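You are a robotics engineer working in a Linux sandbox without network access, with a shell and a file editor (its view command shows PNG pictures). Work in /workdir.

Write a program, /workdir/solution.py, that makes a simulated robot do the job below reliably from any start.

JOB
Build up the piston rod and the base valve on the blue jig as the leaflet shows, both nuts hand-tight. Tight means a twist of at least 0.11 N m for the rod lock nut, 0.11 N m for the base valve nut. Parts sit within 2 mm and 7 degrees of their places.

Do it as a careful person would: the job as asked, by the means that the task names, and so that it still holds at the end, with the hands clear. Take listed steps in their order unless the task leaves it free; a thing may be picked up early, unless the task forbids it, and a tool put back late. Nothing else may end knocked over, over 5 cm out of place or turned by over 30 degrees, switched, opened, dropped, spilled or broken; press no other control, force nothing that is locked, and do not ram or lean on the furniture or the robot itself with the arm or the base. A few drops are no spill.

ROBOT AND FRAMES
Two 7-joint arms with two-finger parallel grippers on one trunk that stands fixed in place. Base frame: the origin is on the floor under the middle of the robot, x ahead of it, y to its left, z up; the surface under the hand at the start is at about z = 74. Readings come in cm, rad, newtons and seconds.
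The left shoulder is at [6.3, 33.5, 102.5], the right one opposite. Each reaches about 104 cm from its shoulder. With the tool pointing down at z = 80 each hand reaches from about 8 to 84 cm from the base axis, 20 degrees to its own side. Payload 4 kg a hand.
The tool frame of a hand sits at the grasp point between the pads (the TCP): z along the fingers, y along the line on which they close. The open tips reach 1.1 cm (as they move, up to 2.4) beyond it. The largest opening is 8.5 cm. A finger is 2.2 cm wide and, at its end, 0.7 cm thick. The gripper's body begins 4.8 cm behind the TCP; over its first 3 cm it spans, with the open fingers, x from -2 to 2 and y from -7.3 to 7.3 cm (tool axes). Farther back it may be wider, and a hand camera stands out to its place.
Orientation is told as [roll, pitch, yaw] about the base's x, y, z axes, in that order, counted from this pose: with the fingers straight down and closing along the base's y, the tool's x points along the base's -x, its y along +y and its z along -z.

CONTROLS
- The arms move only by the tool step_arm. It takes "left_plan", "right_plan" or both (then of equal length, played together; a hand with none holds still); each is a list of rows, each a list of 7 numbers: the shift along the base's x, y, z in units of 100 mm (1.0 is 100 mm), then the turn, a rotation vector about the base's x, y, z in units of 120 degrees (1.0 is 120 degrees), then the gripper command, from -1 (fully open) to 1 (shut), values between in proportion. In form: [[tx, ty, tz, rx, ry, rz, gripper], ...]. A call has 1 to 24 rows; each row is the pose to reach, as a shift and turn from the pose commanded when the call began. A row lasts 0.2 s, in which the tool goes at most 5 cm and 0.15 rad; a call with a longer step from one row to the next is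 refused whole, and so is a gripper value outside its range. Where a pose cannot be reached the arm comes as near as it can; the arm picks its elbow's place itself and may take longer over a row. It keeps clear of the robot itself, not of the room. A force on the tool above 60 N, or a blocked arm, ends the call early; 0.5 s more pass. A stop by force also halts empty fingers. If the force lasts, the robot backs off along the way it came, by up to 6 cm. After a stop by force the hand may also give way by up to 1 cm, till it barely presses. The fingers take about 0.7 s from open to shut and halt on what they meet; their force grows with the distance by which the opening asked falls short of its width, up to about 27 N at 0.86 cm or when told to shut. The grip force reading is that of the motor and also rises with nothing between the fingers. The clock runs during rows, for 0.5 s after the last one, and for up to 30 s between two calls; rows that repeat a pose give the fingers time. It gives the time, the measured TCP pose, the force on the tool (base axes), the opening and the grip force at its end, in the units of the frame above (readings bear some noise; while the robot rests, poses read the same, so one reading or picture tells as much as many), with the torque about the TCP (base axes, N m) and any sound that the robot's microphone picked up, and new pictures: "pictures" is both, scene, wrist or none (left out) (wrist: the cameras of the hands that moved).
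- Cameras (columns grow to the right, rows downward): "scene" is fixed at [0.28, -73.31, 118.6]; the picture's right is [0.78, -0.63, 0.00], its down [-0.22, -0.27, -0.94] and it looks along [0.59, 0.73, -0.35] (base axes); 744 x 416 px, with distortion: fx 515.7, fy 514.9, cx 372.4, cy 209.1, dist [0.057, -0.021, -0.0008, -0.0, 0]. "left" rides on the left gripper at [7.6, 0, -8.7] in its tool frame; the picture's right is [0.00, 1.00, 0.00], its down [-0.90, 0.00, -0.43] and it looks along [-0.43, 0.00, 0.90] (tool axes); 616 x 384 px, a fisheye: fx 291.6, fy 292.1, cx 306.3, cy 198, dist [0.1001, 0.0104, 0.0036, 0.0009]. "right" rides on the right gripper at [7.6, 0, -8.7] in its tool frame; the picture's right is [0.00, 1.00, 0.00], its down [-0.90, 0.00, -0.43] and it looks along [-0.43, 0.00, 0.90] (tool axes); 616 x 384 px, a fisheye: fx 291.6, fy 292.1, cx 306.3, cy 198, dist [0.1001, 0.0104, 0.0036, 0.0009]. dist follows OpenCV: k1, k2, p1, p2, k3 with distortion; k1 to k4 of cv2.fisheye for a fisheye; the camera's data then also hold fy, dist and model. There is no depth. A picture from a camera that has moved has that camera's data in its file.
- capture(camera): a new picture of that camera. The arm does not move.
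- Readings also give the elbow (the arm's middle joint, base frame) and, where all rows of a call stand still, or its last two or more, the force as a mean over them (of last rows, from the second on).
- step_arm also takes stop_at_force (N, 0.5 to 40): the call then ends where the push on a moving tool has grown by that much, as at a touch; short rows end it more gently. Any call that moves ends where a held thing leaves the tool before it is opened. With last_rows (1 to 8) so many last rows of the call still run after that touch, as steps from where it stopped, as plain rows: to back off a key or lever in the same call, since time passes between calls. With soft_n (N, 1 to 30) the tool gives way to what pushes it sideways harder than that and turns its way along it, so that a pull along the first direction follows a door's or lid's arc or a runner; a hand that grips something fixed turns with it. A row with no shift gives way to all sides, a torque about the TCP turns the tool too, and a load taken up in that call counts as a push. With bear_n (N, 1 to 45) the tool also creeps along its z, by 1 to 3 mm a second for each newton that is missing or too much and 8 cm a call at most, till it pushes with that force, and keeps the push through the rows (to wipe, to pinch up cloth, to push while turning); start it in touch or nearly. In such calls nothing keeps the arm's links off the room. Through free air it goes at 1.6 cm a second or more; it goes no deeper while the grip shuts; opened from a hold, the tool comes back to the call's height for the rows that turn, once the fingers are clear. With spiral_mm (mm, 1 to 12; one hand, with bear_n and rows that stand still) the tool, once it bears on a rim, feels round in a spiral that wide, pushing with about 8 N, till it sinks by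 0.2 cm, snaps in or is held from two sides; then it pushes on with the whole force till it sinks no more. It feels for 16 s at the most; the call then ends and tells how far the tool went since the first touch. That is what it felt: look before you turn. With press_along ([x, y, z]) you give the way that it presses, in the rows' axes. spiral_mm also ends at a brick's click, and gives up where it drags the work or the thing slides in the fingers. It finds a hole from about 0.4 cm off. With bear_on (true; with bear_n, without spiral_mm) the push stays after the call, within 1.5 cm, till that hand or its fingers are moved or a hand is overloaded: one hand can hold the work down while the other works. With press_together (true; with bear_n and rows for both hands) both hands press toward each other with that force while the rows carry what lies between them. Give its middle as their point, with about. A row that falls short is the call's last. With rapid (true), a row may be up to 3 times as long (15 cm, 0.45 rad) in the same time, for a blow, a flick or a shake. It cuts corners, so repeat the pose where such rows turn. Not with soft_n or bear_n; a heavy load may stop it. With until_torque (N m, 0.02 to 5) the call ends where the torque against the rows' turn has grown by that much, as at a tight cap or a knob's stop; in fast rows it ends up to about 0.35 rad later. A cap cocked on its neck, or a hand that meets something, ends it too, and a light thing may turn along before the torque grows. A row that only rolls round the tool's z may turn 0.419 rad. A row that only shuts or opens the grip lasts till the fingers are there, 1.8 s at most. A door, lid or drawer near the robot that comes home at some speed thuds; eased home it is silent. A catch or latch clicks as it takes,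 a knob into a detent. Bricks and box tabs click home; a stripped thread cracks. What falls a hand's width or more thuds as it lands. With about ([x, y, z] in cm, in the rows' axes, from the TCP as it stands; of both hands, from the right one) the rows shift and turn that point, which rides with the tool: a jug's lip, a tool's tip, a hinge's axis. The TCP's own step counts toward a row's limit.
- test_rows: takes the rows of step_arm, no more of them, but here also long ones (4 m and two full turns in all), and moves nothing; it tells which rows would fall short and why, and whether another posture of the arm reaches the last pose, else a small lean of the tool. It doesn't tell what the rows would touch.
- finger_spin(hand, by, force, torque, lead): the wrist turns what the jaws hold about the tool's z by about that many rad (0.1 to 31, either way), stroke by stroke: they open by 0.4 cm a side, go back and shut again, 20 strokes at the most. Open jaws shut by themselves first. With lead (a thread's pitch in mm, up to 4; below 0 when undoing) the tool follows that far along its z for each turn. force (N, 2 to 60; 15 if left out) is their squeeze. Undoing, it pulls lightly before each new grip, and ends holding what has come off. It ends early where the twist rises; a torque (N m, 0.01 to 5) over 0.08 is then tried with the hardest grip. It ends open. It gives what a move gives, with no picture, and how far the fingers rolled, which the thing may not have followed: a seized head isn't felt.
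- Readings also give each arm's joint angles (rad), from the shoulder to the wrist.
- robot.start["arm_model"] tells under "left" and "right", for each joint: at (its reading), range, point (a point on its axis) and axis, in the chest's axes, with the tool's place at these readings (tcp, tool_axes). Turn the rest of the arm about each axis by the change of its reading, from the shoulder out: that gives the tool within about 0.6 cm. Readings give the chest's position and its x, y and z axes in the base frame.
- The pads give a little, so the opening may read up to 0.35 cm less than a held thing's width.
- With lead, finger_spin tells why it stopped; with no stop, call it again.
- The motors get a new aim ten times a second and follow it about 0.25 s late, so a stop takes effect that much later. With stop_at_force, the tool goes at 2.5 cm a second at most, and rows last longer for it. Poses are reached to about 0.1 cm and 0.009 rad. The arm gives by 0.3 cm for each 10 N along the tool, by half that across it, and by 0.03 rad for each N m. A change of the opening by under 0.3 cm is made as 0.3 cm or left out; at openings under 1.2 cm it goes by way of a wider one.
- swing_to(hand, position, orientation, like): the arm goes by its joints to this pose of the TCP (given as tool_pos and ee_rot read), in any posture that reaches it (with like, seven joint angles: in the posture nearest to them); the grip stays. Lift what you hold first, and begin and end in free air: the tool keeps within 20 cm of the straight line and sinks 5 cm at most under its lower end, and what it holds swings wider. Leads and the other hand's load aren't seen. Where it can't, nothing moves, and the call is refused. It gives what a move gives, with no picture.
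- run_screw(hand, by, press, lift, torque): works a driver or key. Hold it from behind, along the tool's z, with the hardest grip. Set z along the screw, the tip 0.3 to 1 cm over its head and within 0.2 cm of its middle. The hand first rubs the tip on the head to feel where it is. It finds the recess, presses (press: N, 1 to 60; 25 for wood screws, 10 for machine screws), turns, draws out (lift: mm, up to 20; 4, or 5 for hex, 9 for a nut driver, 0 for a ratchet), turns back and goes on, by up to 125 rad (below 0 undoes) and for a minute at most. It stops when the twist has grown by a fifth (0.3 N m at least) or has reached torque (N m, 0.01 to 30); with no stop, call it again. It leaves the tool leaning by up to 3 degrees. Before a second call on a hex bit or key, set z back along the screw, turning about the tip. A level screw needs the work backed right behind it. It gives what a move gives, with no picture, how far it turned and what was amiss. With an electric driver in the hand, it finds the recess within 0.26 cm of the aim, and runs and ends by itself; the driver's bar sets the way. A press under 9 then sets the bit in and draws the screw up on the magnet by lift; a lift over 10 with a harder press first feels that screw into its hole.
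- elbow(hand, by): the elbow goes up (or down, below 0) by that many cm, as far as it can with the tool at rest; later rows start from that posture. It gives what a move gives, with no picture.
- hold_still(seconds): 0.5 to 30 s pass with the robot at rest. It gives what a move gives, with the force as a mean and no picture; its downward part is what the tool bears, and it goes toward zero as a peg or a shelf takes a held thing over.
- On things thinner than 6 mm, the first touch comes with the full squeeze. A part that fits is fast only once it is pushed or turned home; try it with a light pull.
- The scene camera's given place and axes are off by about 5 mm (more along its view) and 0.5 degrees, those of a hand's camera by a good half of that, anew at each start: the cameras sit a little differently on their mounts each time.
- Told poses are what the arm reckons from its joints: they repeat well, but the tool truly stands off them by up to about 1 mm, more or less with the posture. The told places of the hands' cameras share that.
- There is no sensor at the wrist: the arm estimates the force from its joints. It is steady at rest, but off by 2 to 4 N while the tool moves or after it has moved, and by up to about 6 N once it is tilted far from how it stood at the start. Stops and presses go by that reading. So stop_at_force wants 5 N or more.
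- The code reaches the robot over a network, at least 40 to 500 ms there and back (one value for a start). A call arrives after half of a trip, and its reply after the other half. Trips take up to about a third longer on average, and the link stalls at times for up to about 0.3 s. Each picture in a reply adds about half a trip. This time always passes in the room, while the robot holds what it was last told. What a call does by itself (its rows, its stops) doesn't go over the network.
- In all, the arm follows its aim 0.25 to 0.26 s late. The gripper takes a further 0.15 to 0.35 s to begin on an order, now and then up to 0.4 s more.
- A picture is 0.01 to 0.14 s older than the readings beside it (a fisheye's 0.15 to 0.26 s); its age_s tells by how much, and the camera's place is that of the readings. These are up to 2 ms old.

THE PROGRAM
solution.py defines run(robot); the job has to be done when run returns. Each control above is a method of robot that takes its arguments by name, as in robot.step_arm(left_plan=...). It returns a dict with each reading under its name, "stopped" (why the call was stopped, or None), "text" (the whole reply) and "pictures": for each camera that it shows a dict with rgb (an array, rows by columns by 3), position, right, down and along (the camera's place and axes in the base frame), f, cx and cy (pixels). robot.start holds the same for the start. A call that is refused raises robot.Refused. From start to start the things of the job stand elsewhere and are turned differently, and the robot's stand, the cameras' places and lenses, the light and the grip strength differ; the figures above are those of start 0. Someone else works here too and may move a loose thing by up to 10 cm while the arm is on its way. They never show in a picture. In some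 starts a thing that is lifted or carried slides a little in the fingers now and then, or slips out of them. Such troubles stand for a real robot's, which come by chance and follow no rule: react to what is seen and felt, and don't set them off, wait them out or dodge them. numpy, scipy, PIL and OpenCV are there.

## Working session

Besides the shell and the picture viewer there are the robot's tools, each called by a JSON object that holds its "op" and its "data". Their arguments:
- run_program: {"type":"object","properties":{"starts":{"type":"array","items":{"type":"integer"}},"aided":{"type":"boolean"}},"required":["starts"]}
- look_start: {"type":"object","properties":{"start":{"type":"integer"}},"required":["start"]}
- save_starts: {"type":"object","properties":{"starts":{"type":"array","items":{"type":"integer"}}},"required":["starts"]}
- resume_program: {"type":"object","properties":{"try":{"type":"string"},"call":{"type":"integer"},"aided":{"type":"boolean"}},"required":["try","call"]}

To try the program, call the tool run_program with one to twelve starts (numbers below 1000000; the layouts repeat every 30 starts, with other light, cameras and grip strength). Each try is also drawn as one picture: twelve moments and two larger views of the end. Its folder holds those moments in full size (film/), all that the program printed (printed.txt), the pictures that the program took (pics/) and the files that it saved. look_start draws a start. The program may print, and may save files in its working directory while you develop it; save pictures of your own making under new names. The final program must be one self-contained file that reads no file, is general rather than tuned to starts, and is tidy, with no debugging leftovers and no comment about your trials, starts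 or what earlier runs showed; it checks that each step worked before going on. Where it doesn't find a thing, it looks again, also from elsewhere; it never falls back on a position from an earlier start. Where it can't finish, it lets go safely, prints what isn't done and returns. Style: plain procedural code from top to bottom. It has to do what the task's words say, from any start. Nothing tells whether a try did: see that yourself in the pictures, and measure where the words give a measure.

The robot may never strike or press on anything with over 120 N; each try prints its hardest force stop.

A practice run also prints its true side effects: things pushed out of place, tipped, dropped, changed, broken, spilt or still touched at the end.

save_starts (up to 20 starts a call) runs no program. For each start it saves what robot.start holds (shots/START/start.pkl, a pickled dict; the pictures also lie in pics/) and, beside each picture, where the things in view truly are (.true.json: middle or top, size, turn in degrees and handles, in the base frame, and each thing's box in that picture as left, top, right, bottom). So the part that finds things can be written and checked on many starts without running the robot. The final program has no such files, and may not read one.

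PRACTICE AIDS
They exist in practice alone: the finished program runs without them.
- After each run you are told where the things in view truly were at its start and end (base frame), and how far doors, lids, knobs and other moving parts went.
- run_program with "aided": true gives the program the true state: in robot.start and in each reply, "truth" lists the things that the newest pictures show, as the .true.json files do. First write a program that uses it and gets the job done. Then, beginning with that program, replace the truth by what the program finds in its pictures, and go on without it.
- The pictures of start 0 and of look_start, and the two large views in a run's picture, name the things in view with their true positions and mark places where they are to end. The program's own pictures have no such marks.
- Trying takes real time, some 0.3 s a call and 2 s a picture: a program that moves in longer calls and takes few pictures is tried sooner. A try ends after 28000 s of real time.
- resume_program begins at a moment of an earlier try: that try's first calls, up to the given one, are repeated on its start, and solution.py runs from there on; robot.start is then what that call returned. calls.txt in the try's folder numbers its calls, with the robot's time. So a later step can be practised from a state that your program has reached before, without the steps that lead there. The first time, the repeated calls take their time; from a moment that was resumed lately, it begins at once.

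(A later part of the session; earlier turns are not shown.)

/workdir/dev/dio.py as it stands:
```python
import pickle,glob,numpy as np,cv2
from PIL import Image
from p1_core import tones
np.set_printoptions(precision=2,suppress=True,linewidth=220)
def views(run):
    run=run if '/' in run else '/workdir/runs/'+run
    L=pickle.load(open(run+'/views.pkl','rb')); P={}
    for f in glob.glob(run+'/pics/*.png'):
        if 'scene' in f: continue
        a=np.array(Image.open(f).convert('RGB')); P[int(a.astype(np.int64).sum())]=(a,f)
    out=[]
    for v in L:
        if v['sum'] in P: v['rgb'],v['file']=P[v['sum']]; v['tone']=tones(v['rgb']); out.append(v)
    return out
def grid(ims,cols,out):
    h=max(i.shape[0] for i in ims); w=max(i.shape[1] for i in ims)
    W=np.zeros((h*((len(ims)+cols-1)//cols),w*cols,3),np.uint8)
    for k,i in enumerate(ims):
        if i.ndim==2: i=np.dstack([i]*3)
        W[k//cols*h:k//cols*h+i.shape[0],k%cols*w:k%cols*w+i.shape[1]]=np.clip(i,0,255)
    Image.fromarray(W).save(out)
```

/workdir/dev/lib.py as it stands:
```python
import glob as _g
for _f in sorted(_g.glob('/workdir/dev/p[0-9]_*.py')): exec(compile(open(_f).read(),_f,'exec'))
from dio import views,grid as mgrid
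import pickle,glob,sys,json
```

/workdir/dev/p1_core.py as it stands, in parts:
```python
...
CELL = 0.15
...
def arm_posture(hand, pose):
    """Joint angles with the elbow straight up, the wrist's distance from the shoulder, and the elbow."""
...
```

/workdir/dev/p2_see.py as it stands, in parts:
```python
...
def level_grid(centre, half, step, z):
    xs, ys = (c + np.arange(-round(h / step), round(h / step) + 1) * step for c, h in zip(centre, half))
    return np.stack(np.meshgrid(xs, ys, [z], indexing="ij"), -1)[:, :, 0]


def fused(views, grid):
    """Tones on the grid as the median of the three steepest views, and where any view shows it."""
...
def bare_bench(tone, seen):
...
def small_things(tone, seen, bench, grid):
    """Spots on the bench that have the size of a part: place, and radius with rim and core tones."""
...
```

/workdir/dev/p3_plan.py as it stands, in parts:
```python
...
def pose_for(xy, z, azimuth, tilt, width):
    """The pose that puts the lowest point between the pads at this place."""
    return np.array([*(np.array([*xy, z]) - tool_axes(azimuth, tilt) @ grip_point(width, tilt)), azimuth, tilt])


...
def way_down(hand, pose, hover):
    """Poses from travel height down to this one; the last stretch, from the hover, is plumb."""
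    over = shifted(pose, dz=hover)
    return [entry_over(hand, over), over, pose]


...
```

{"op": "run_program", "data": {"starts": [60,61,62,63,65,66,67,68,69,70,71,72], "aided": true}}

```text
start 60: the program ran to its end; ended at 319 s after 136 calls; force stops 0; side effects: none; picture: runs/018_start60/film.png
truly, at the start (base frame, cm): foam buffer middle [70.5, 10.7, 75.3], turned 53.0 degrees; striker cap middle [56.3, 27.4, 74.5], turned 1.0 degrees; rod seal middle [47.4, 29.1, 74.4], turned 149.0 degrees; guide bush middle [49.7, 15.7, 75.0], turned -166.0 degrees; rebound bumper middle [48.7, 0.0, 74.5], turned 120.0 degrees; top-out spring middle [73.3, -8.9, 75.3], turned -150.0 degrees; spring collar middle [74.1, 19.4, 74.4], turned 91.0 degrees; stop plate middle [65.6, -28.8, 76.1], turned -86.0 degrees; small valve disc middle [64.9, -17.7, 76.0], turned -86.0 degrees; large valve disc middle [70.5, -17.3, 76.0], turned -86.0 degrees; banded piston middle [51.7, -25.6, 74.7], turned -132.0 degrees; large valve disc middle [70.8, -22.9, 76.0], turned -86.0 degrees; small valve disc middle [65.2, -23.3, 76.0], turned -86.0 degrees; spacer sleeve middle [55.2, -15.2, 74.5], turned 101.0 degrees; valve body middle [43.3, -32.6, 74.5], turned -36.0 degrees; large valve disc middle [71.2, -28.5, 76.0], turned -86.0 degrees
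truly, at the end (base frame, cm): foam buffer middle [70.5, 10.7, 75.3], turned 53.0 degrees; striker cap middle [56.3, 27.4, 74.5], turned 1.0 degrees; rod seal middle [47.4, 29.1, 74.4], turned 149.0 degrees; guide bush middle [49.7, 15.7, 75.0], turned -166.0 degrees; rebound bumper middle [48.7, 0.0, 74.5], turned 120.0 degrees; top-out spring middle [73.3, -8.9, 75.3], turned -150.0 degrees; spring collar middle [74.1, 19.4, 74.4], turned 91.0 degrees; stop plate middle [65.6, -28.8, 76.1], turned -86.0 degrees; small valve disc middle [64.9, -17.7, 76.0], turned -86.0 degrees; large valve disc middle [70.5, -17.3, 76.0], turned -86.0 degrees; banded piston middle [51.7, -25.6, 74.7], turned -132.0 degrees; large valve disc middle [70.8, -22.9, 76.0], turned -86.0 degrees; small valve disc middle [65.2, -23.3, 76.0], turned -86.0 degrees; spacer sleeve middle [55.2, -15.2, 74.5], turned 101.0 degrees; valve body middle [43.3, -32.6, 74.5], turned -36.0 degrees; large valve disc middle [71.2, -28.5, 76.0], turned -86.0 degrees
14 (array([60.12,  3.23]), 90.0) (array([ 68.27, -22.68]), 93.87853956222534)
strain left 3 (array([ 0.64,  1.15,  0.  ,  0.05,  0.12,  2.03, -2.18]), np.float64(73.48048234419456))
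strain left 4 (array([ 0.37,  1.15,  0.  ,  0.05, -0.12,  2.03,  2.18]), np.float64(73.48048234419454))
strain right 3 (array([ 0.46,  1.19,  0.  ,  0.  , -0.12,  2.03,  2.17]), np.float64(76.55546097607042))
strain right 4 (array([ 0.72,  1.19,  0.  ,  0.  ,  0.12,  2.03, -2.17]), np.float64(76.55546097607042))

start 61: the program ran to its end; ended at 303 s after 128 calls; force stops 0; side effects: none; picture: runs/018_start61/film.png
truly, at the start (base frame, cm): foam buffer middle [53.7, 16.3, 75.3], turned -178.0 degrees; striker cap middle [69.1, 5.3, 74.5], turned -122.0 degrees; rod seal middle [46.0, -0.7, 74.4], turned 19.0 degrees; guide bush middle [45.7, 23.2, 75.0], turned 108.0 degrees; rebound bumper middle [36.4, -4.4, 74.5], turned -50.0 degrees; top-out spring middle [84.2, 12.0, 75.3], turned 169.0 degrees; spring collar middle [76.3, 13.8, 74.4], turned -9.0 degrees; stop plate middle [66.8, -40.1, 76.1], turned -78.0 degrees; small valve disc middle [64.5, -29.1, 76.0], turned -78.0 degrees; large valve disc middle [70.0, -28.0, 76.0], turned -78.0 degrees; banded piston middle [40.1, -32.8, 74.7], turned -122.0 degrees; large valve disc middle [71.1, -33.5, 76.0], turned -78.0 degrees; small valve disc middle [65.6, -34.6, 76.0], turned -78.0 degrees; spacer sleeve middle [54.9, -18.9, 74.5], turned -78.0 degrees; valve body middle [49.6, -17.4, 74.5], turned 163.0 degrees; large valve disc middle [72.2, -39.0, 76.0], turned -78.0 degrees
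truly, at the end (base frame, cm): foam buffer middle [53.7, 16.3, 75.3], turned -178.0 degrees; striker cap middle [69.1, 5.3, 74.5], turned -122.0 degrees; rod seal middle [46.0, -0.7, 74.4], turned 19.0 degrees; guide bush middle [45.7, 23.2, 75.0], turned 108.0 degrees; rebound bumper middle [36.4, -4.4, 74.5], turned -50.0 degrees; top-out spring middle [84.2, 12.0, 75.3], turned 169.0 degrees; spring collar middle [76.3, 13.8, 74.4], turned -9.0 degrees; stop plate middle [66.8, -40.1, 76.1], turned -78.0 degrees; small valve disc middle [64.5, -29.1, 76.0], turned -78.0 degrees; large valve disc middle [70.0, -28.0, 76.0], turned -78.0 degrees; banded piston middle [40.1, -32.8, 74.7], turned -122.0 degrees; large valve disc middle [71.1, -33.5, 76.0], turned -78.0 degrees; small valve disc middle [65.6, -34.6, 76.0], turned -78.0 degrees; spacer sleeve middle [54.9, -18.9, 74.5], turned -78.0 degrees; valve body middle [49.6, -17.4, 74.5], turned 163.0 degrees; large valve disc middle [72.2, -39.0, 76.0], turned -78.0 degrees
14 (array([ 64.62, -11.77]), 90.0) (array([ 67.9 , -33.68]), 101.85302066802979)
strain left 1 (array([ 0.35,  1.22,  0.  ,  0.  , -0.46,  1.87,  1.38]), np.float64(73.91775539977844))
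strain left 2 (array([ 0.96,  1.22,  0.  ,  0.  ,  0.46,  1.87, -1.38]), np.float64(73.91775539977844))
strain left 3 (array([ 0.77,  1.23,  0.  ,  0.  ,  0.12,  2.  , -2.16]), np.float64(84.57240909848362))
strain left 4 (array([ 0.54,  1.23,  0.  ,  0.  , -0.12,  2.  ,  2.16]), np.float64(84.57240909848362))
strain right 3 (array([ 0.21,  1.18,  0.  ,  0.  , -0.12,  2.05,  2.18]), np.float64(74.00550261656102))
strain right 4 (array([ 0.48,  1.18,  0.  ,  0.  ,  0.12,  2.05, -2.18]), np.float64(74.00550261656102))
no plan right [ 39.63 -32.49]

start 62: the program ran to its end; ended at 314 s after 136 calls; force stops 0; side effects: none; picture: runs/018_start62/film.png
truly, at the start (base frame, cm): foam buffer middle [59.0, 8.0, 75.3], turned -158.0 degrees; striker cap middle [52.0, -0.7, 74.5], turned 99.0 degrees; rod seal middle [73.5, 13.7, 74.4], turned 48.0 degrees; guide bush middle [50.5, 16.6, 75.0], turned -27.0 degrees; rebound bumper middle [57.9, 13.5, 74.5], turned 106.0 degrees; top-out spring middle [92.8, 8.2, 75.3], turned -95.0 degrees; spring collar middle [74.1, -7.8, 74.4], turned -157.0 degrees; stop plate middle [70.6, -34.4, 76.1], turned -80.0 degrees; small valve disc middle [68.6, -23.4, 76.0], turned -80.0 degrees; large valve disc middle [74.1, -22.4, 76.0], turned -80.0 degrees; banded piston middle [67.4, -44.7, 74.7], turned -58.0 degrees; large valve disc middle [75.1, -27.9, 76.0], turned -80.0 degrees; small valve disc middle [69.6, -28.9, 76.0], turned -80.0 degrees; spacer sleeve middle [56.3, -33.3, 74.5], turned 12.0 degrees; valve body middle [59.7, -21.8, 74.5], turned 66.0 degrees; large valve disc middle [76.1, -33.4, 76.0], turned -80.0 degrees
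truly, at the end (base frame, cm): foam buffer middle [59.0, 8.0, 75.3], turned -158.0 degrees; striker cap middle [52.0, -0.7, 74.5], turned 99.0 degrees; rod seal middle [73.5, 13.7, 74.4], turned 48.0 degrees; guide bush middle [50.5, 16.6, 75.0], turned -27.0 degrees; rebound bumper middle [57.9, 13.5, 74.5], turned 106.0 degrees; top-out spring middle [92.8, 8.2, 75.3], turned -95.0 degrees; spring collar middle [74.1, -7.8, 74.4], turned -157.0 degrees; stop plate middle [70.6, -34.4, 76.1], turned -80.0 degrees; small valve disc middle [68.6, -23.4, 76.0], turned -80.0 degrees; large valve disc middle [74.1, -22.4, 76.0], turned -80.0 degrees; banded piston middle [67.4, -44.7, 74.7], turned -58.0 degrees; large valve disc middle [75.1, -27.9, 76.0], turned -80.0 degrees; small valve disc middle [69.6, -28.9, 76.0], turned -80.0 degrees; spacer sleeve middle [56.3, -33.3, 74.5], turned 12.0 degrees; valve body middle [59.7, -21.8, 74.5], turned 66.0 degrees; large valve disc middle [76.1, -33.4, 76.0], turned -80.0 degrees
17 (array([65.3, -6.9]), 90.0) (array([ 72.69, -28.37]), 99.97203159332275)
strain left 3 (array([ 0.71,  1.22,  0.  ,  0.  ,  0.12,  2.01, -2.17]), np.float64(82.43127938665985))
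strain left 4 (array([ 0.47,  1.22,  0.  ,  0.  , -0.12,  2.01,  2.17]), np.float64(82.43127938665985))
no plan left [103.31  18.9 ]
no plan left [103.51  51.3 ]
strain right 3 (array([ 0.28,  1.19,  0.  ,  0.  , -0.12,  2.04,  2.17]), np.float64(76.24346738225454))
strain right 4 (array([ 0.55,  1.19,  0.  ,  0.  ,  0.12,  2.04, -2.17]), np.float64(76.24346738225454))
no plan right [103.32 -48.89]

start 63: the program ran to its end; ended at 379 s after 137 calls; force stops 0; side effects: none; picture: runs/018_start63/film.png
truly, at the start (base frame, cm): foam buffer middle [85.7, 29.5, 75.3], turned -110.0 degrees; striker cap middle [71.4, 14.8, 74.5], turned 173.0 degrees; rod seal middle [48.1, -7.6, 74.4], turned 124.0 degrees; guide bush middle [32.5, 3.0, 75.0], turned -125.0 degrees; rebound bumper middle [54.6, 11.9, 74.5], turned 8.0 degrees; top-out spring middle [81.9, 21.2, 75.3], turned -145.0 degrees; spring collar middle [58.8, 21.7, 74.4], turned -142.0 degrees; stop plate middle [61.1, -38.2, 76.1], turned -114.0 degrees; small valve disc middle [65.7, -28.0, 76.0], turned -114.0 degrees; large valve disc middle [70.8, -30.2, 76.0], turned -114.0 degrees; banded piston middle [50.6, -22.0, 74.7], turned -35.0 degrees; large valve disc middle [68.5, -35.4, 76.0], turned -114.0 degrees; small valve disc middle [63.4, -33.1, 76.0], turned -114.0 degrees; spacer sleeve middle [33.5, -26.1, 74.5], turned -108.0 degrees; valve body middle [68.9, -17.7, 74.5], turned -177.0 degrees; large valve disc middle [66.3, -40.5, 76.0], turned -114.0 degrees
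truly, at the end (base frame, cm): foam buffer middle [85.7, 29.5, 75.3], turned -110.0 degrees; striker cap middle [71.4, 14.8, 74.5], turned 173.0 degrees; rod seal middle [48.1, -7.6, 74.4], turned 124.0 degrees; guide bush middle [32.5, 3.0, 75.0], turned -125.0 degrees; rebound bumper middle [54.6, 11.9, 74.5], turned 8.0 degrees; top-out spring middle [81.9, 21.2, 75.3], turned -145.0 degrees; spring collar middle [58.8, 21.7, 74.4], turned -142.0 degrees; stop plate middle [61.1, -38.2, 76.1], turned -114.0 degrees; small valve disc middle [65.7, -28.0, 76.0], turned -114.0 degrees; large valve disc middle [70.8, -30.2, 76.0], turned -114.0 degrees; banded piston middle [50.6, -22.0, 74.7], turned -35.0 degrees; large valve disc middle [68.5, -35.4, 76.0], turned -114.0 degrees; small valve disc middle [63.4, -33.1, 76.0], turned -114.0 degrees; spacer sleeve middle [33.5, -26.1, 74.5], turned -108.0 degrees; valve body middle [68.9, -17.7, 74.5], turned -177.0 degrees; large valve disc middle [66.3, -40.5, 76.0], turned -114.0 degrees
14 (array([60.05, -7.05]), 90.0) (array([ 65.93, -34.24]), 66.31791687011719)
strain left 3 (array([ 0.76,  1.2 ,  0.  ,  0.  ,  0.12,  2.02, -2.17]), np.float64(78.53119983072041))
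strain left 4 (array([ 0.51,  1.2 ,  0.  ,  0.  , -0.12,  2.02,  2.17]), np.float64(78.53119983072041))
no plan right [ 33.38 -26.17]

start 65: the program ran to its end; ended at 359 s after 138 calls; force stops 0; side effects: none; picture: runs/018_start65/film.png
truly, at the start (base frame, cm): foam buffer middle [69.0, 29.2, 75.3], turned 107.0 degrees; striker cap middle [50.5, 25.4, 74.5], turned -90.0 degrees; rod seal middle [54.6, 6.7, 74.4], turned 84.0 degrees; guide bush middle [52.6, 12.9, 75.0], turned -8.0 degrees; rebound bumper middle [75.4, 10.7, 74.5], turned 80.0 degrees; top-out spring middle [40.0, 1.8, 75.3], turned 19.0 degrees; spring collar middle [71.1, -3.6, 74.4], turned -79.0 degrees; stop plate middle [57.9, -39.5, 76.1], turned -85.0 degrees; small valve disc middle [56.9, -28.4, 76.0], turned -85.0 degrees; large valve disc middle [62.5, -27.8, 76.0], turned -85.0 degrees; banded piston middle [69.3, 7.3, 74.7], turned -124.0 degrees; large valve disc middle [63.0, -33.4, 76.0], turned -85.0 degrees; small valve disc middle [57.4, -33.9, 76.0], turned -85.0 degrees; spacer sleeve middle [71.9, -20.2, 74.5], turned 94.0 degrees; valve body middle [45.9, -43.1, 74.5], turned -97.0 degrees; large valve disc middle [63.5, -39.0, 76.0], turned -85.0 degrees
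truly, at the end (base frame, cm): foam buffer middle [69.0, 29.2, 75.3], turned 107.0 degrees; striker cap middle [50.5, 25.4, 74.5], turned -90.0 degrees; rod seal middle [54.6, 6.7, 74.4], turned 84.0 degrees; guide bush middle [52.6, 12.9, 75.0], turned -8.0 degrees; rebound bumper middle [75.4, 10.7, 74.5], turned 80.0 degrees; top-out spring middle [40.0, 1.8, 75.3], turned 19.0 degrees; spring collar middle [71.1, -3.6, 74.4], turned -79.0 degrees; stop plate middle [57.9, -39.5, 76.1], turned -85.0 degrees; small valve disc middle [56.9, -28.4, 76.0], turned -85.0 degrees; large valve disc middle [62.5, -27.8, 76.0], turned -85.0 degrees; banded piston middle [69.3, 7.3, 74.7], turned -124.0 degrees; large valve disc middle [63.0, -33.4, 76.0], turned -85.0 degrees; small valve disc middle [57.4, -33.9, 76.0], turned -85.0 degrees; spacer sleeve middle [71.9, -20.2, 74.5], turned 94.0 degrees; valve body middle [45.9, -43.1, 74.5], turned -97.0 degrees; large valve disc middle [63.5, -39.0, 76.0], turned -85.0 degrees
14 (array([60.05, -7.2 ]), 90.0) (array([ 60.08, -33.47]), 95.0424394607544)
strain left 3 (array([ 0.77,  1.2 ,  0.  ,  0.  ,  0.12,  2.02, -2.17]), np.float64(78.61384925899756))
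strain left 4 (array([ 0.51,  1.2 ,  0.  ,  0.  , -0.12,  2.02,  2.17]), np.float64(78.61384925899756))
no swing left [52.99 12.59] -60 38

start 66: the program ran to its end; ended at 293 s after 128 calls; force stops 0; side effects: none; picture: runs/018_start66/film.png
truly, at the start (base frame, cm): foam buffer middle [79.0, 34.3, 75.3], turned 145.0 degrees; striker cap middle [53.9, -10.1, 74.5], turned -159.0 degrees; rod seal middle [45.5, 22.4, 74.4], turned -123.0 degrees; guide bush middle [74.8, 1.7, 75.0], turned 63.0 degrees; rebound bumper middle [39.9, -4.6, 74.5], turned 81.0 degrees; top-out spring middle [86.5, 33.8, 75.3], turned 170.0 degrees; spring collar middle [47.9, 3.4, 74.4], turned 18.0 degrees; stop plate middle [68.7, -37.6, 76.1], turned -73.0 degrees; small valve disc middle [65.4, -26.9, 76.0], turned -73.0 degrees; large valve disc middle [70.8, -25.3, 76.0], turned -73.0 degrees; banded piston middle [40.4, -25.8, 74.7], turned -40.0 degrees; large valve disc middle [72.4, -30.6, 76.0], turned -73.0 degrees; small valve disc middle [67.0, -32.3, 76.0], turned -73.0 degrees; spacer sleeve middle [50.2, -35.2, 74.5], turned -152.0 degrees; valve body middle [74.3, -6.9, 74.5], turned -38.0 degrees; large valve disc middle [74.0, -36.0, 76.0], turned -73.0 degrees
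truly, at the end (base frame, cm): foam buffer middle [79.0, 34.3, 75.3], turned 145.0 degrees; striker cap middle [53.9, -10.1, 74.5], turned -159.0 degrees; rod seal middle [45.5, 22.4, 74.4], turned -123.0 degrees; guide bush middle [74.8, 1.7, 75.0], turned 63.0 degrees; rebound bumper middle [39.9, -4.6, 74.5], turned 81.0 degrees; top-out spring middle [86.5, 33.8, 75.3], turned 170.0 degrees; spring collar middle [47.9, 3.4, 74.4], turned 18.0 degrees; stop plate middle [68.7, -37.6, 76.1], turned -73.0 degrees; small valve disc middle [65.4, -26.9, 76.0], turned -73.0 degrees; large valve disc middle [70.8, -25.3, 76.0], turned -73.0 degrees; banded piston middle [40.4, -25.8, 74.7], turned -40.0 degrees; large valve disc middle [72.4, -30.6, 76.0], turned -73.0 degrees; small valve disc middle [67.0, -32.3, 76.0], turned -73.0 degrees; spacer sleeve middle [50.2, -35.2, 74.5], turned -152.0 degrees; valve body middle [74.3, -6.9, 74.5], turned -38.0 degrees; large valve disc middle [74.0, -36.0, 76.0], turned -73.0 degrees
18 (array([65. , -2.1]), 90.0) (array([ 69.85, -31.5 ]), 106.99084091186523)
strain left 3 (array([ 0.66,  1.21,  0.  ,  0.  ,  0.12,  2.02, -2.17]), np.float64(79.8086796457122))
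strain left 4 (array([ 0.41,  1.21,  0.  ,  0.  , -0.12,  2.02,  2.17]), np.float64(79.8086796457122))
no plan left [103.4   50.24]
no plan left [103.51  53.55]
no plan left [103.51  55.05]
no plan left [103.45  58.96]
strain right 3 (array([ 0.36,  1.2 ,  0.  ,  0.  , -0.12,  2.03,  2.17]), np.float64(77.91302876894996))
strain right 4 (array([ 0.61,  1.2 ,  0.  ,  0.  ,  0.12,  2.03, -2.17]), np.float64(77.91302876894996))
no plan right [ 34.64 -14.61]
no plan right [ 40.53 -25.9 ]

start 67: the program ran to its end; ended at 343 s after 132 calls; force stops 0; side effects: none; picture: runs/018_start67/film.png
truly, at the start (base frame, cm): foam buffer middle [91.5, 22.8, 75.3], turned -88.0 degrees; striker cap middle [42.0, 28.0, 74.5], turned -118.0 degrees; rod seal middle [68.9, 21.6, 74.4], turned -42.0 degrees; guide bush middle [71.4, 11.4, 75.0], turned -139.0 degrees; rebound bumper middle [49.6, -7.8, 74.5], turned -139.0 degrees; top-out spring middle [71.3, -7.9, 75.3], turned 160.0 degrees; spring collar middle [46.5, 6.2, 74.4], turned -79.0 degrees; stop plate middle [56.0, -30.8, 76.1], turned -88.0 degrees; small valve disc middle [55.6, -19.6, 76.0], turned -88.0 degrees; large valve disc middle [61.2, -19.4, 76.0], turned -88.0 degrees; banded piston middle [49.3, 21.3, 74.7], turned 73.0 degrees; large valve disc middle [61.4, -25.0, 76.0], turned -88.0 degrees; small valve disc middle [55.8, -25.2, 76.0], turned -88.0 degrees; spacer sleeve middle [39.3, -3.2, 74.5], turned 141.0 degrees; valve body middle [72.4, -33.1, 74.5], turned -34.0 degrees; large valve disc middle [61.6, -30.6, 76.0], turned -88.0 degrees
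truly, at the end (base frame, cm): foam buffer middle [91.5, 22.8, 75.3], turned -88.0 degrees; striker cap middle [42.0, 28.0, 74.5], turned -118.0 degrees; rod seal middle [68.9, 21.6, 74.4], turned -42.0 degrees; guide bush middle [71.4, 11.4, 75.0], turned -139.0 degrees; rebound bumper middle [49.6, -7.8, 74.5], turned -139.0 degrees; top-out spring middle [71.3, -7.9, 75.3], turned 160.0 degrees; spring collar middle [46.5, 6.2, 74.4], turned -79.0 degrees; stop plate middle [56.0, -30.8, 76.1], turned -88.0 degrees; small valve disc middle [55.6, -19.6, 76.0], turned -88.0 degrees; large valve disc middle [61.2, -19.4, 76.0], turned -88.0 degrees; banded piston middle [49.3, 21.3, 74.7], turned 73.0 degrees; large valve disc middle [61.4, -25.0, 76.0], turned -88.0 degrees; small valve disc middle [55.8, -25.2, 76.0], turned -88.0 degrees; spacer sleeve middle [39.3, -3.2, 74.5], turned 141.0 degrees; valve body middle [72.4, -33.1, 74.5], turned -34.0 degrees; large valve disc middle [61.6, -30.6, 76.0], turned -88.0 degrees
14 (array([59.9,  3.3]), 90.0) (array([ 58.43, -24.94]), 92.04542875289917)
strain left 3 (array([ 0.64,  1.1 ,  0.  ,  0.16,  0.12,  1.96, -2.19]), np.float64(73.26756184948897))
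strain left 4 (array([ 0.37,  1.1 ,  0.  ,  0.16, -0.12,  1.96,  2.19]), np.float64(73.26756184948897))
no plan left [41.81 28.05]
strain right 3 (array([ 0.46,  1.19,  0.  ,  0.  , -0.12,  2.04,  2.17]), np.float64(76.42205986482593))
strain right 4 (array([ 0.72,  1.19,  0.  ,  0.  ,  0.12,  2.04, -2.17]), np.float64(76.42205986482593))

start 68: the program ran to its end; ended at 354 s after 137 calls; force stops 0; side effects: none; picture: runs/018_start68/film.png
truly, at the start (base frame, cm): foam buffer middle [74.6, 27.7, 75.3], turned 84.0 degrees; striker cap middle [43.7, -4.6, 74.5], turned -76.0 degrees; rod seal middle [51.4, 13.8, 74.4], turned -6.0 degrees; guide bush middle [72.3, 34.7, 75.0], turned -90.0 degrees; rebound bumper middle [47.3, -11.3, 74.5], turned 69.0 degrees; top-out spring middle [68.5, 6.5, 75.3], turned -89.0 degrees; spring collar middle [40.0, 23.8, 74.4], turned 35.0 degrees; stop plate middle [67.6, -36.3, 76.1], turned -85.0 degrees; small valve disc middle [66.7, -25.1, 76.0], turned -85.0 degrees; large valve disc middle [72.3, -24.6, 76.0], turned -85.0 degrees; banded piston middle [47.4, 5.4, 74.7], turned -83.0 degrees; large valve disc middle [72.7, -30.2, 76.0], turned -85.0 degrees; small valve disc middle [67.2, -30.7, 76.0], turned -85.0 degrees; spacer sleeve middle [69.2, -10.2, 74.5], turned 129.0 degrees; valve body middle [72.3, -1.8, 74.5], turned 131.0 degrees; large valve disc middle [73.2, -35.8, 76.0], turned -85.0 degrees
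truly, at the end (base frame, cm): foam buffer middle [74.6, 27.7, 75.3], turned 84.0 degrees; striker cap middle [43.7, -4.6, 74.5], turned -76.0 degrees; rod seal middle [51.4, 13.8, 74.4], turned -6.0 degrees; guide bush middle [72.3, 34.7, 75.0], turned -90.0 degrees; rebound bumper middle [47.3, -11.3, 74.5], turned 69.0 degrees; top-out spring middle [68.5, 6.5, 75.3], turned -89.0 degrees; spring collar middle [40.0, 23.8, 74.4], turned 35.0 degrees; stop plate middle [67.6, -36.3, 76.1], turned -85.0 degrees; small valve disc middle [66.7, -25.1, 76.0], turned -85.0 degrees; large valve disc middle [72.3, -24.6, 76.0], turned -85.0 degrees; banded piston middle [47.4, 5.4, 74.7], turned -83.0 degrees; large valve disc middle [72.7, -30.2, 76.0], turned -85.0 degrees; small valve disc middle [67.2, -30.7, 76.0], turned -85.0 degrees; spacer sleeve middle [69.2, -10.2, 74.5], turned 129.0 degrees; valve body middle [72.2, -8.5, 74.5], turned 122.0 degrees; large valve disc middle [73.2, -35.8, 76.0], turned -85.0 degrees
14 (array([60.05, -6.83]), 90.0) (array([ 69.73, -30.31]), 95.25378942489624)
strain left 3 (array([ 0.76,  1.2 ,  0.  ,  0.  ,  0.12,  2.02, -2.17]), np.float64(78.40762864032217))
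strain left 4 (array([ 0.51,  1.2 ,  0.  ,  0.  , -0.12,  2.02,  2.17]), np.float64(78.40762864032219))
no plan left [40.19 24.  ]

start 69: the program ran to its end; ended at 324 s after 132 calls; force stops 0; side effects: none; picture: runs/018_start69/film.png
truly, at the start (base frame, cm): foam buffer middle [54.3, 14.9, 75.3], turned -133.0 degrees; striker cap middle [72.2, 4.5, 74.5], turned -10.0 degrees; rod seal middle [77.4, 24.3, 74.4], turned 67.0 degrees; guide bush middle [86.6, 31.1, 75.0], turned 40.0 degrees; rebound bumper middle [71.5, 17.5, 74.5], turned 18.0 degrees; top-out spring middle [57.6, 7.3, 75.3], turned -45.0 degrees; spring collar middle [55.3, 0.9, 74.4], turned -163.0 degrees; stop plate middle [63.5, -28.9, 76.1], turned -105.0 degrees; small valve disc middle [66.5, -18.1, 76.0], turned -105.0 degrees; large valve disc middle [71.9, -19.6, 76.0], turned -105.0 degrees; banded piston middle [56.7, -23.8, 74.7], turned 10.0 degrees; large valve disc middle [70.4, -25.0, 76.0], turned -105.0 degrees; small valve disc middle [65.0, -23.5, 76.0], turned -105.0 degrees; spacer sleeve middle [76.4, -9.3, 74.5], turned -82.0 degrees; valve body middle [61.7, -40.5, 74.5], turned 163.0 degrees; large valve disc middle [68.9, -30.4, 76.0], turned -105.0 degrees
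truly, at the end (base frame, cm): foam buffer middle [54.3, 14.9, 75.3], turned -133.0 degrees; striker cap middle [72.2, 4.5, 74.5], turned -10.0 degrees; rod seal middle [77.4, 24.3, 74.4], turned 67.0 degrees; guide bush middle [86.6, 31.1, 75.0], turned 40.0 degrees; rebound bumper middle [71.5, 17.5, 74.5], turned 18.0 degrees; top-out spring middle [57.6, 7.3, 75.3], turned -45.0 degrees; spring collar middle [55.3, 0.9, 74.4], turned -163.0 degrees; stop plate middle [63.5, -28.9, 76.1], turned -105.0 degrees; small valve disc middle [66.5, -18.1, 76.0], turned -105.0 degrees; large valve disc middle [71.9, -19.6, 76.0], turned -105.0 degrees; banded piston middle [56.7, -23.8, 74.7], turned 10.0 degrees; large valve disc middle [70.4, -25.0, 76.0], turned -105.0 degrees; small valve disc middle [65.0, -23.5, 76.0], turned -105.0 degrees; spacer sleeve middle [76.4, -9.3, 74.5], turned -82.0 degrees; valve body middle [61.7, -40.5, 74.5], turned 163.0 degrees; large valve disc middle [68.9, -30.4, 76.0], turned -105.0 degrees
14 (array([64.69, -1.71]), 91.43207442760468) (array([ 67.66, -23.95]), 74.5213623046875)
strain left 3 (array([ 0.66,  1.2 ,  0.  ,  0.  ,  0.12,  2.02, -2.17]), np.float64(79.38247133733765))
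strain left 4 (array([ 0.41,  1.2 ,  0.  ,  0.  , -0.12,  2.02,  2.17]), np.float64(79.38247133733765))
no plan left [71.72  4.68]
strain right 3 (array([ 0.36,  1.2 ,  0.  ,  0.  , -0.12,  2.03,  2.17]), np.float64(77.82987901370994))
strain right 4 (array([ 0.62,  1.2 ,  0.  ,  0.  ,  0.12,  2.03, -2.17]), np.float64(77.82987901370994))

start 70: the program ran to its end; ended at 367 s after 136 calls; force stops 0; side effects: none; picture: runs/018_start70/film.png
truly, at the start (base frame, cm): foam buffer middle [56.7, 29.3, 75.3], turned -176.0 degrees; striker cap middle [61.9, 19.1, 74.5], turned 59.0 degrees; rod seal middle [68.1, 33.2, 74.4], turned -70.0 degrees; guide bush middle [76.7, 43.0, 75.0], turned 56.0 degrees; rebound bumper middle [51.8, 1.7, 74.5], turned -126.0 degrees; top-out spring middle [56.2, 18.7, 75.3], turned 177.0 degrees; spring collar middle [73.9, 6.1, 74.4], turned -29.0 degrees; stop plate middle [71.2, -31.6, 76.1], turned -86.0 degrees; small valve disc middle [70.5, -20.4, 76.0], turned -86.0 degrees; large valve disc middle [76.1, -20.0, 76.0], turned -86.0 degrees; banded piston middle [53.2, 13.0, 74.7], turned 159.0 degrees; large valve disc middle [76.5, -25.6, 76.0], turned -86.0 degrees; small valve disc middle [70.9, -26.0, 76.0], turned -86.0 degrees; spacer sleeve middle [48.8, 7.4, 74.5], turned 104.0 degrees; valve body middle [55.2, -13.7, 74.5], turned 102.0 degrees; large valve disc middle [76.8, -31.2, 76.0], turned -86.0 degrees
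truly, at the end (base frame, cm): foam buffer middle [56.7, 29.3, 75.3], turned -176.0 degrees; striker cap middle [61.9, 19.1, 74.5], turned 59.0 degrees; guide bush middle [76.7, 43.0, 75.0], turned 56.0 degrees; rebound bumper middle [51.8, 1.7, 74.5], turned -126.0 degrees; top-out spring middle [56.2, 18.7, 75.3], turned 177.0 degrees; spring collar middle [73.9, 6.1, 74.4], turned -29.0 degrees; stop plate middle [71.2, -31.6, 76.1], turned -86.0 degrees; small valve disc middle [70.5, -20.4, 76.0], turned -86.0 degrees; large valve disc middle [76.1, -20.0, 76.0], turned -86.0 degrees; banded piston middle [53.2, 13.0, 74.7], turned 159.0 degrees; large valve disc middle [76.5, -25.6, 76.0], turned -86.0 degrees; small valve disc middle [70.9, -26.0, 76.0], turned -86.0 degrees; spacer sleeve middle [48.8, 7.4, 74.5], turned 104.0 degrees; valve body middle [55.2, -13.7, 74.5], turned 102.0 degrees; large valve disc middle [76.8, -31.2, 76.0], turned -86.0 degrees; cone spring middle [46.5, -7.9, 74.6], turned 46.0 degrees
14 (array([64.96,  2.88]), 90.62276208400726) (array([ 73.8 , -26.02]), 93.65225958824158)
strain left 3 (array([ 0.6 ,  1.19,  0.  ,  0.  ,  0.12,  2.03, -2.17]), np.float64(77.54641209321981))
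strain left 4 (array([ 0.34,  1.19,  0.  ,  0.  , -0.12,  2.03,  2.17]), np.float64(77.54641209321981))
strain right 3 (array([ 0.42,  1.21,  0.  ,  0.  , -0.12,  2.02,  2.17]), np.float64(80.15003280464013))
strain right 4 (array([ 0.67,  1.21,  0.  ,  0.  ,  0.12,  2.02, -2.17]), np.float64(80.15003280464015))

start 71: the program crashed; ended at 63 s after 28 calls; force stops 0; side effects: none; picture: runs/018_start71/film.png
truly, at the start (base frame, cm): foam buffer middle [72.7, 39.1, 75.3], turned -139.0 degrees; striker cap middle [61.5, 20.0, 74.5], turned -8.0 degrees; rod seal middle [82.0, 34.6, 74.4], turned 42.0 degrees; guide bush middle [50.6, 22.1, 75.0], turned -120.0 degrees; rebound bumper middle [75.3, 22.5, 74.5], turned -3.0 degrees; top-out spring middle [75.5, 47.7, 75.3], turned -173.0 degrees; spring collar middle [55.4, -2.4, 74.4], turned -59.0 degrees; stop plate middle [67.8, -28.5, 76.1], turned -98.0 degrees; small valve disc middle [69.4, -17.4, 76.0], turned -98.0 degrees; large valve disc middle [75.0, -18.2, 76.0], turned -98.0 degrees; banded piston middle [58.2, -10.5, 74.7], turned 34.0 degrees; large valve disc middle [74.2, -23.7, 76.0], turned -98.0 degrees; small valve disc middle [68.6, -22.9, 76.0], turned -98.0 degrees; spacer sleeve middle [82.8, -9.7, 74.5], turned 17.0 degrees; valve body middle [53.4, -20.8, 74.5], turned -162.0 degrees; large valve disc middle [73.4, -29.3, 76.0], turned -98.0 degrees
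truly, at the end (base frame, cm): foam buffer middle [72.7, 39.1, 75.3], turned -139.0 degrees; striker cap middle [61.5, 20.0, 74.5], turned -8.0 degrees; rod seal middle [82.0, 34.6, 74.4], turned 42.0 degrees; guide bush middle [50.6, 22.1, 75.0], turned -120.0 degrees; rebound bumper middle [75.3, 22.5, 74.5], turned -3.0 degrees; top-out spring middle [75.5, 47.7, 75.3], turned -173.0 degrees; spring collar middle [55.4, -2.4, 74.4], turned -59.0 degrees; stop plate middle [67.8, -28.5, 76.1], turned -98.0 degrees; small valve disc middle [69.4, -17.4, 76.0], turned -98.0 degrees; large valve disc middle [75.0, -18.2, 76.0], turned -98.0 degrees; banded piston middle [58.2, -10.5, 74.7], turned 34.0 degrees; large valve disc middle [74.2, -23.7, 76.0], turned -98.0 degrees; small valve disc middle [68.6, -22.9, 76.0], turned -98.0 degrees; spacer sleeve middle [82.8, -9.7, 74.5], turned 17.0 degrees; valve body middle [53.4, -20.8, 74.5], turned -162.0 degrees; large valve disc middle [73.4, -29.3, 76.0], turned -98.0 degrees
15 None (array([ 70.88, -23.43]), 81.86995697021484)
Traceback (most recent call last):
  File "solution.py", line 435, in run
    try: _run(robot)
         ~~~~^^^^^^^
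  File "solution.py", line 398, in run
    rod=on_plate(now.jig,4.5,0); nest=on_plate(now.jig,-5.5,0)
  File "solution.py", line 254, in on_plate
    middle, angle = plate
    ^^^^^^^^^^^^^
TypeError: cannot unpack non-iterable NoneType object

start 72: the program ran to its end; ended at 276 s after 128 calls; force stops 0; side effects: none; picture: runs/018_start72/film.png
truly, at the start (base frame, cm): foam buffer middle [48.4, 11.4, 75.3], turned -83.0 degrees; striker cap middle [40.3, 36.4, 74.5], turned -41.0 degrees; rod seal middle [86.5, 26.0, 74.4], turned 112.0 degrees; guide bush middle [59.4, 17.3, 75.0], turned 170.0 degrees; rebound bumper middle [88.9, 18.6, 74.5], turned 33.0 degrees; top-out spring middle [53.8, 3.6, 75.3], turned 147.0 degrees; spring collar middle [67.2, 26.0, 74.4], turned 19.0 degrees; stop plate middle [63.4, -23.3, 76.1], turned -111.0 degrees; small valve disc middle [67.4, -12.9, 76.0], turned -111.0 degrees; large valve disc middle [72.7, -14.9, 76.0], turned -111.0 degrees; banded piston middle [50.0, -5.9, 74.7], turned 140.0 degrees; large valve disc middle [70.6, -20.1, 76.0], turned -111.0 degrees; small valve disc middle [65.4, -18.1, 76.0], turned -111.0 degrees; spacer sleeve middle [46.9, 3.3, 74.5], turned 3.0 degrees; valve body middle [70.9, -4.3, 74.5], turned -62.0 degrees; large valve disc middle [68.6, -25.3, 76.0], turned -111.0 degrees
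truly, at the end (base frame, cm): foam buffer middle [48.4, 11.4, 75.3], turned -83.0 degrees; striker cap middle [40.3, 36.4, 74.5], turned -41.0 degrees; rod seal middle [86.5, 26.0, 74.4], turned 112.0 degrees; guide bush middle [59.4, 17.3, 75.0], turned 170.0 degrees; rebound bumper middle [88.9, 18.6, 74.5], turned 33.0 degrees; top-out spring middle [53.8, 3.6, 75.3], turned 147.0 degrees; spring collar middle [67.2, 26.0, 74.4], turned 19.0 degrees; stop plate middle [63.4, -23.3, 76.1], turned -111.0 degrees; small valve disc middle [67.4, -12.9, 76.0], turned -111.0 degrees; large valve disc middle [72.7, -14.9, 76.0], turned -111.0 degrees; banded piston middle [50.0, -5.9, 74.7], turned 140.0 degrees; large valve disc middle [70.6, -20.1, 76.0], turned -111.0 degrees; small valve disc middle [65.4, -18.1, 76.0], turned -111.0 degrees; spacer sleeve middle [46.9, 3.3, 74.5], turned 3.0 degrees; valve body middle [70.9, -4.3, 74.5], turned -62.0 degrees; large valve disc middle [68.6, -25.3, 76.0], turned -111.0 degrees
13 (array([59.9 ,  3.38]), 90.0) (array([ 68.35, -18.93]), 69.44407653808594)
strain left 3 (array([ 0.64,  1.1 ,  0.  ,  0.17,  0.12,  1.96, -2.19]), np.float64(73.23456757212752))
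strain left 4 (array([ 0.37,  1.1 ,  0.  ,  0.17, -0.12,  1.96,  2.19]), np.float64(73.23456757212752))
no plan left [40.26 36.73]
strain right 3 (array([ 0.46,  1.19,  0.  ,  0.  , -0.12,  2.04,  2.17]), np.float64(76.46062704148447))
strain right 4 (array([ 0.72,  1.19,  0.  ,  0.  ,  0.12,  2.04, -2.17]), np.float64(76.46062704148447))
```

```bash
cd /workdir/dev
cat > e3.py <<'EOF'
from lib import *
ims=[]
for r in (71,72,62,66):
    V=views(f'018_start{r}')[:12]
    g=level_grid((62,0),(42,70),CELL,74.6); tone,seen=fused(V,g); bench=bare_bench(tone,seen)
    S=small_things(tone,seen,bench,g)
    im=np.dstack([128+tone[...,0]*150+tone[...,2]*90,128+tone[...,2]*90,128+tone[...,1]*150+tone[...,2]*90]); im[bench]*=.6; im[~seen]=0
    im=np.ascontiguousarray(np.clip(im,0,255).astype(np.uint8))
    for s in S: cv2.circle(im,(int((s['xy'][1]+70)/CELL),int((s['xy'][0]-20)/CELL)),22,(255,255,0))
    ims.append(im[::-1,::-1])
mgrid(ims,2,'/tmp/a.png')
EOF
python3 e3.py; grep -i refus ../runs/018_start65/calls.txt; python3 - <<'EOF'
from lib import *
for a in range(-180,180,30):
    w=way_down('right',pose_for((39.6,-32.5),74.15,a,38,3),5)
    print(a,[(arm_posture('right',p)[0][4:].round(1),round(arm_posture('right',p)[1])) for p in w])
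EOF
```

```text
-180 [(array([-0. ,  2. ,  3.1]), 60), (array([-0. ,  1.4,  3.1]), 53), (array([-0. ,  1.3,  3.1]), 53)]
-150 [(array([ 0.2,  1.9, -2.8]), 59), (array([ 0.2,  1.3, -2.9]), 52), (array([ 0.2,  1.2, -3. ]), 52)]
-120 [(array([ 0.4,  1.8, -2.5]), 55), (array([ 0.4,  1.2, -2.8]), 47), (array([ 0.4,  1.1, -2.8]), 47)]
-90 [(array([ 0.6,  1.5, -2.2]), 48), (array([ 0.7,  0.9, -2.7]), 39), (array([ 0.8,  0.8, -2.8]), 39)]
-60 [(array([ 0.7,  1.3, -2. ]), 41), (array([ 1.2,  0.7, -2.9]), 30), (array([ 1.5,  0.7, -3.1]), 30)]
-30 [(array([ 0.7,  0.9, -1.5]), 34), (array([-0.9, -0.7, -0.2]), 20), (array([-0.8, -0.9, -0.5]), 20)]
0 [(array([ 0. ,  0.5, -0.1]), 31), (array([-0. , -1.1, -0. ]), 14), (array([-0. , -1.5, -0. ]), 14)]
30 [(array([-0.7,  0.9,  1.4]), 34), (array([ 0.9, -0.8,  0.2]), 19), (array([ 0.7, -0.9,  0.5]), 19)]
60 [(array([-0.7,  1.3,  1.9]), 40), (array([-1.3,  0.7,  2.9]), 29), (array([-1.5,  0.7, -3.1]), 29)]
90 [(array([-0.6,  1.5,  2.2]), 48), (array([-0.7,  0.9,  2.7]), 39), (array([-0.8,  0.8,  2.8]), 39)]
120 [(array([-0.4,  1.8,  2.5]), 54), (array([-0.4,  1.2,  2.8]), 47), (array([-0.5,  1.1,  2.8]), 47)]
150 [(array([-0.2,  1.9,  2.8]), 59), (array([-0.2,  1.3,  2.9]), 52), (array([-0.2,  1.2,  2.9]), 52)]
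```

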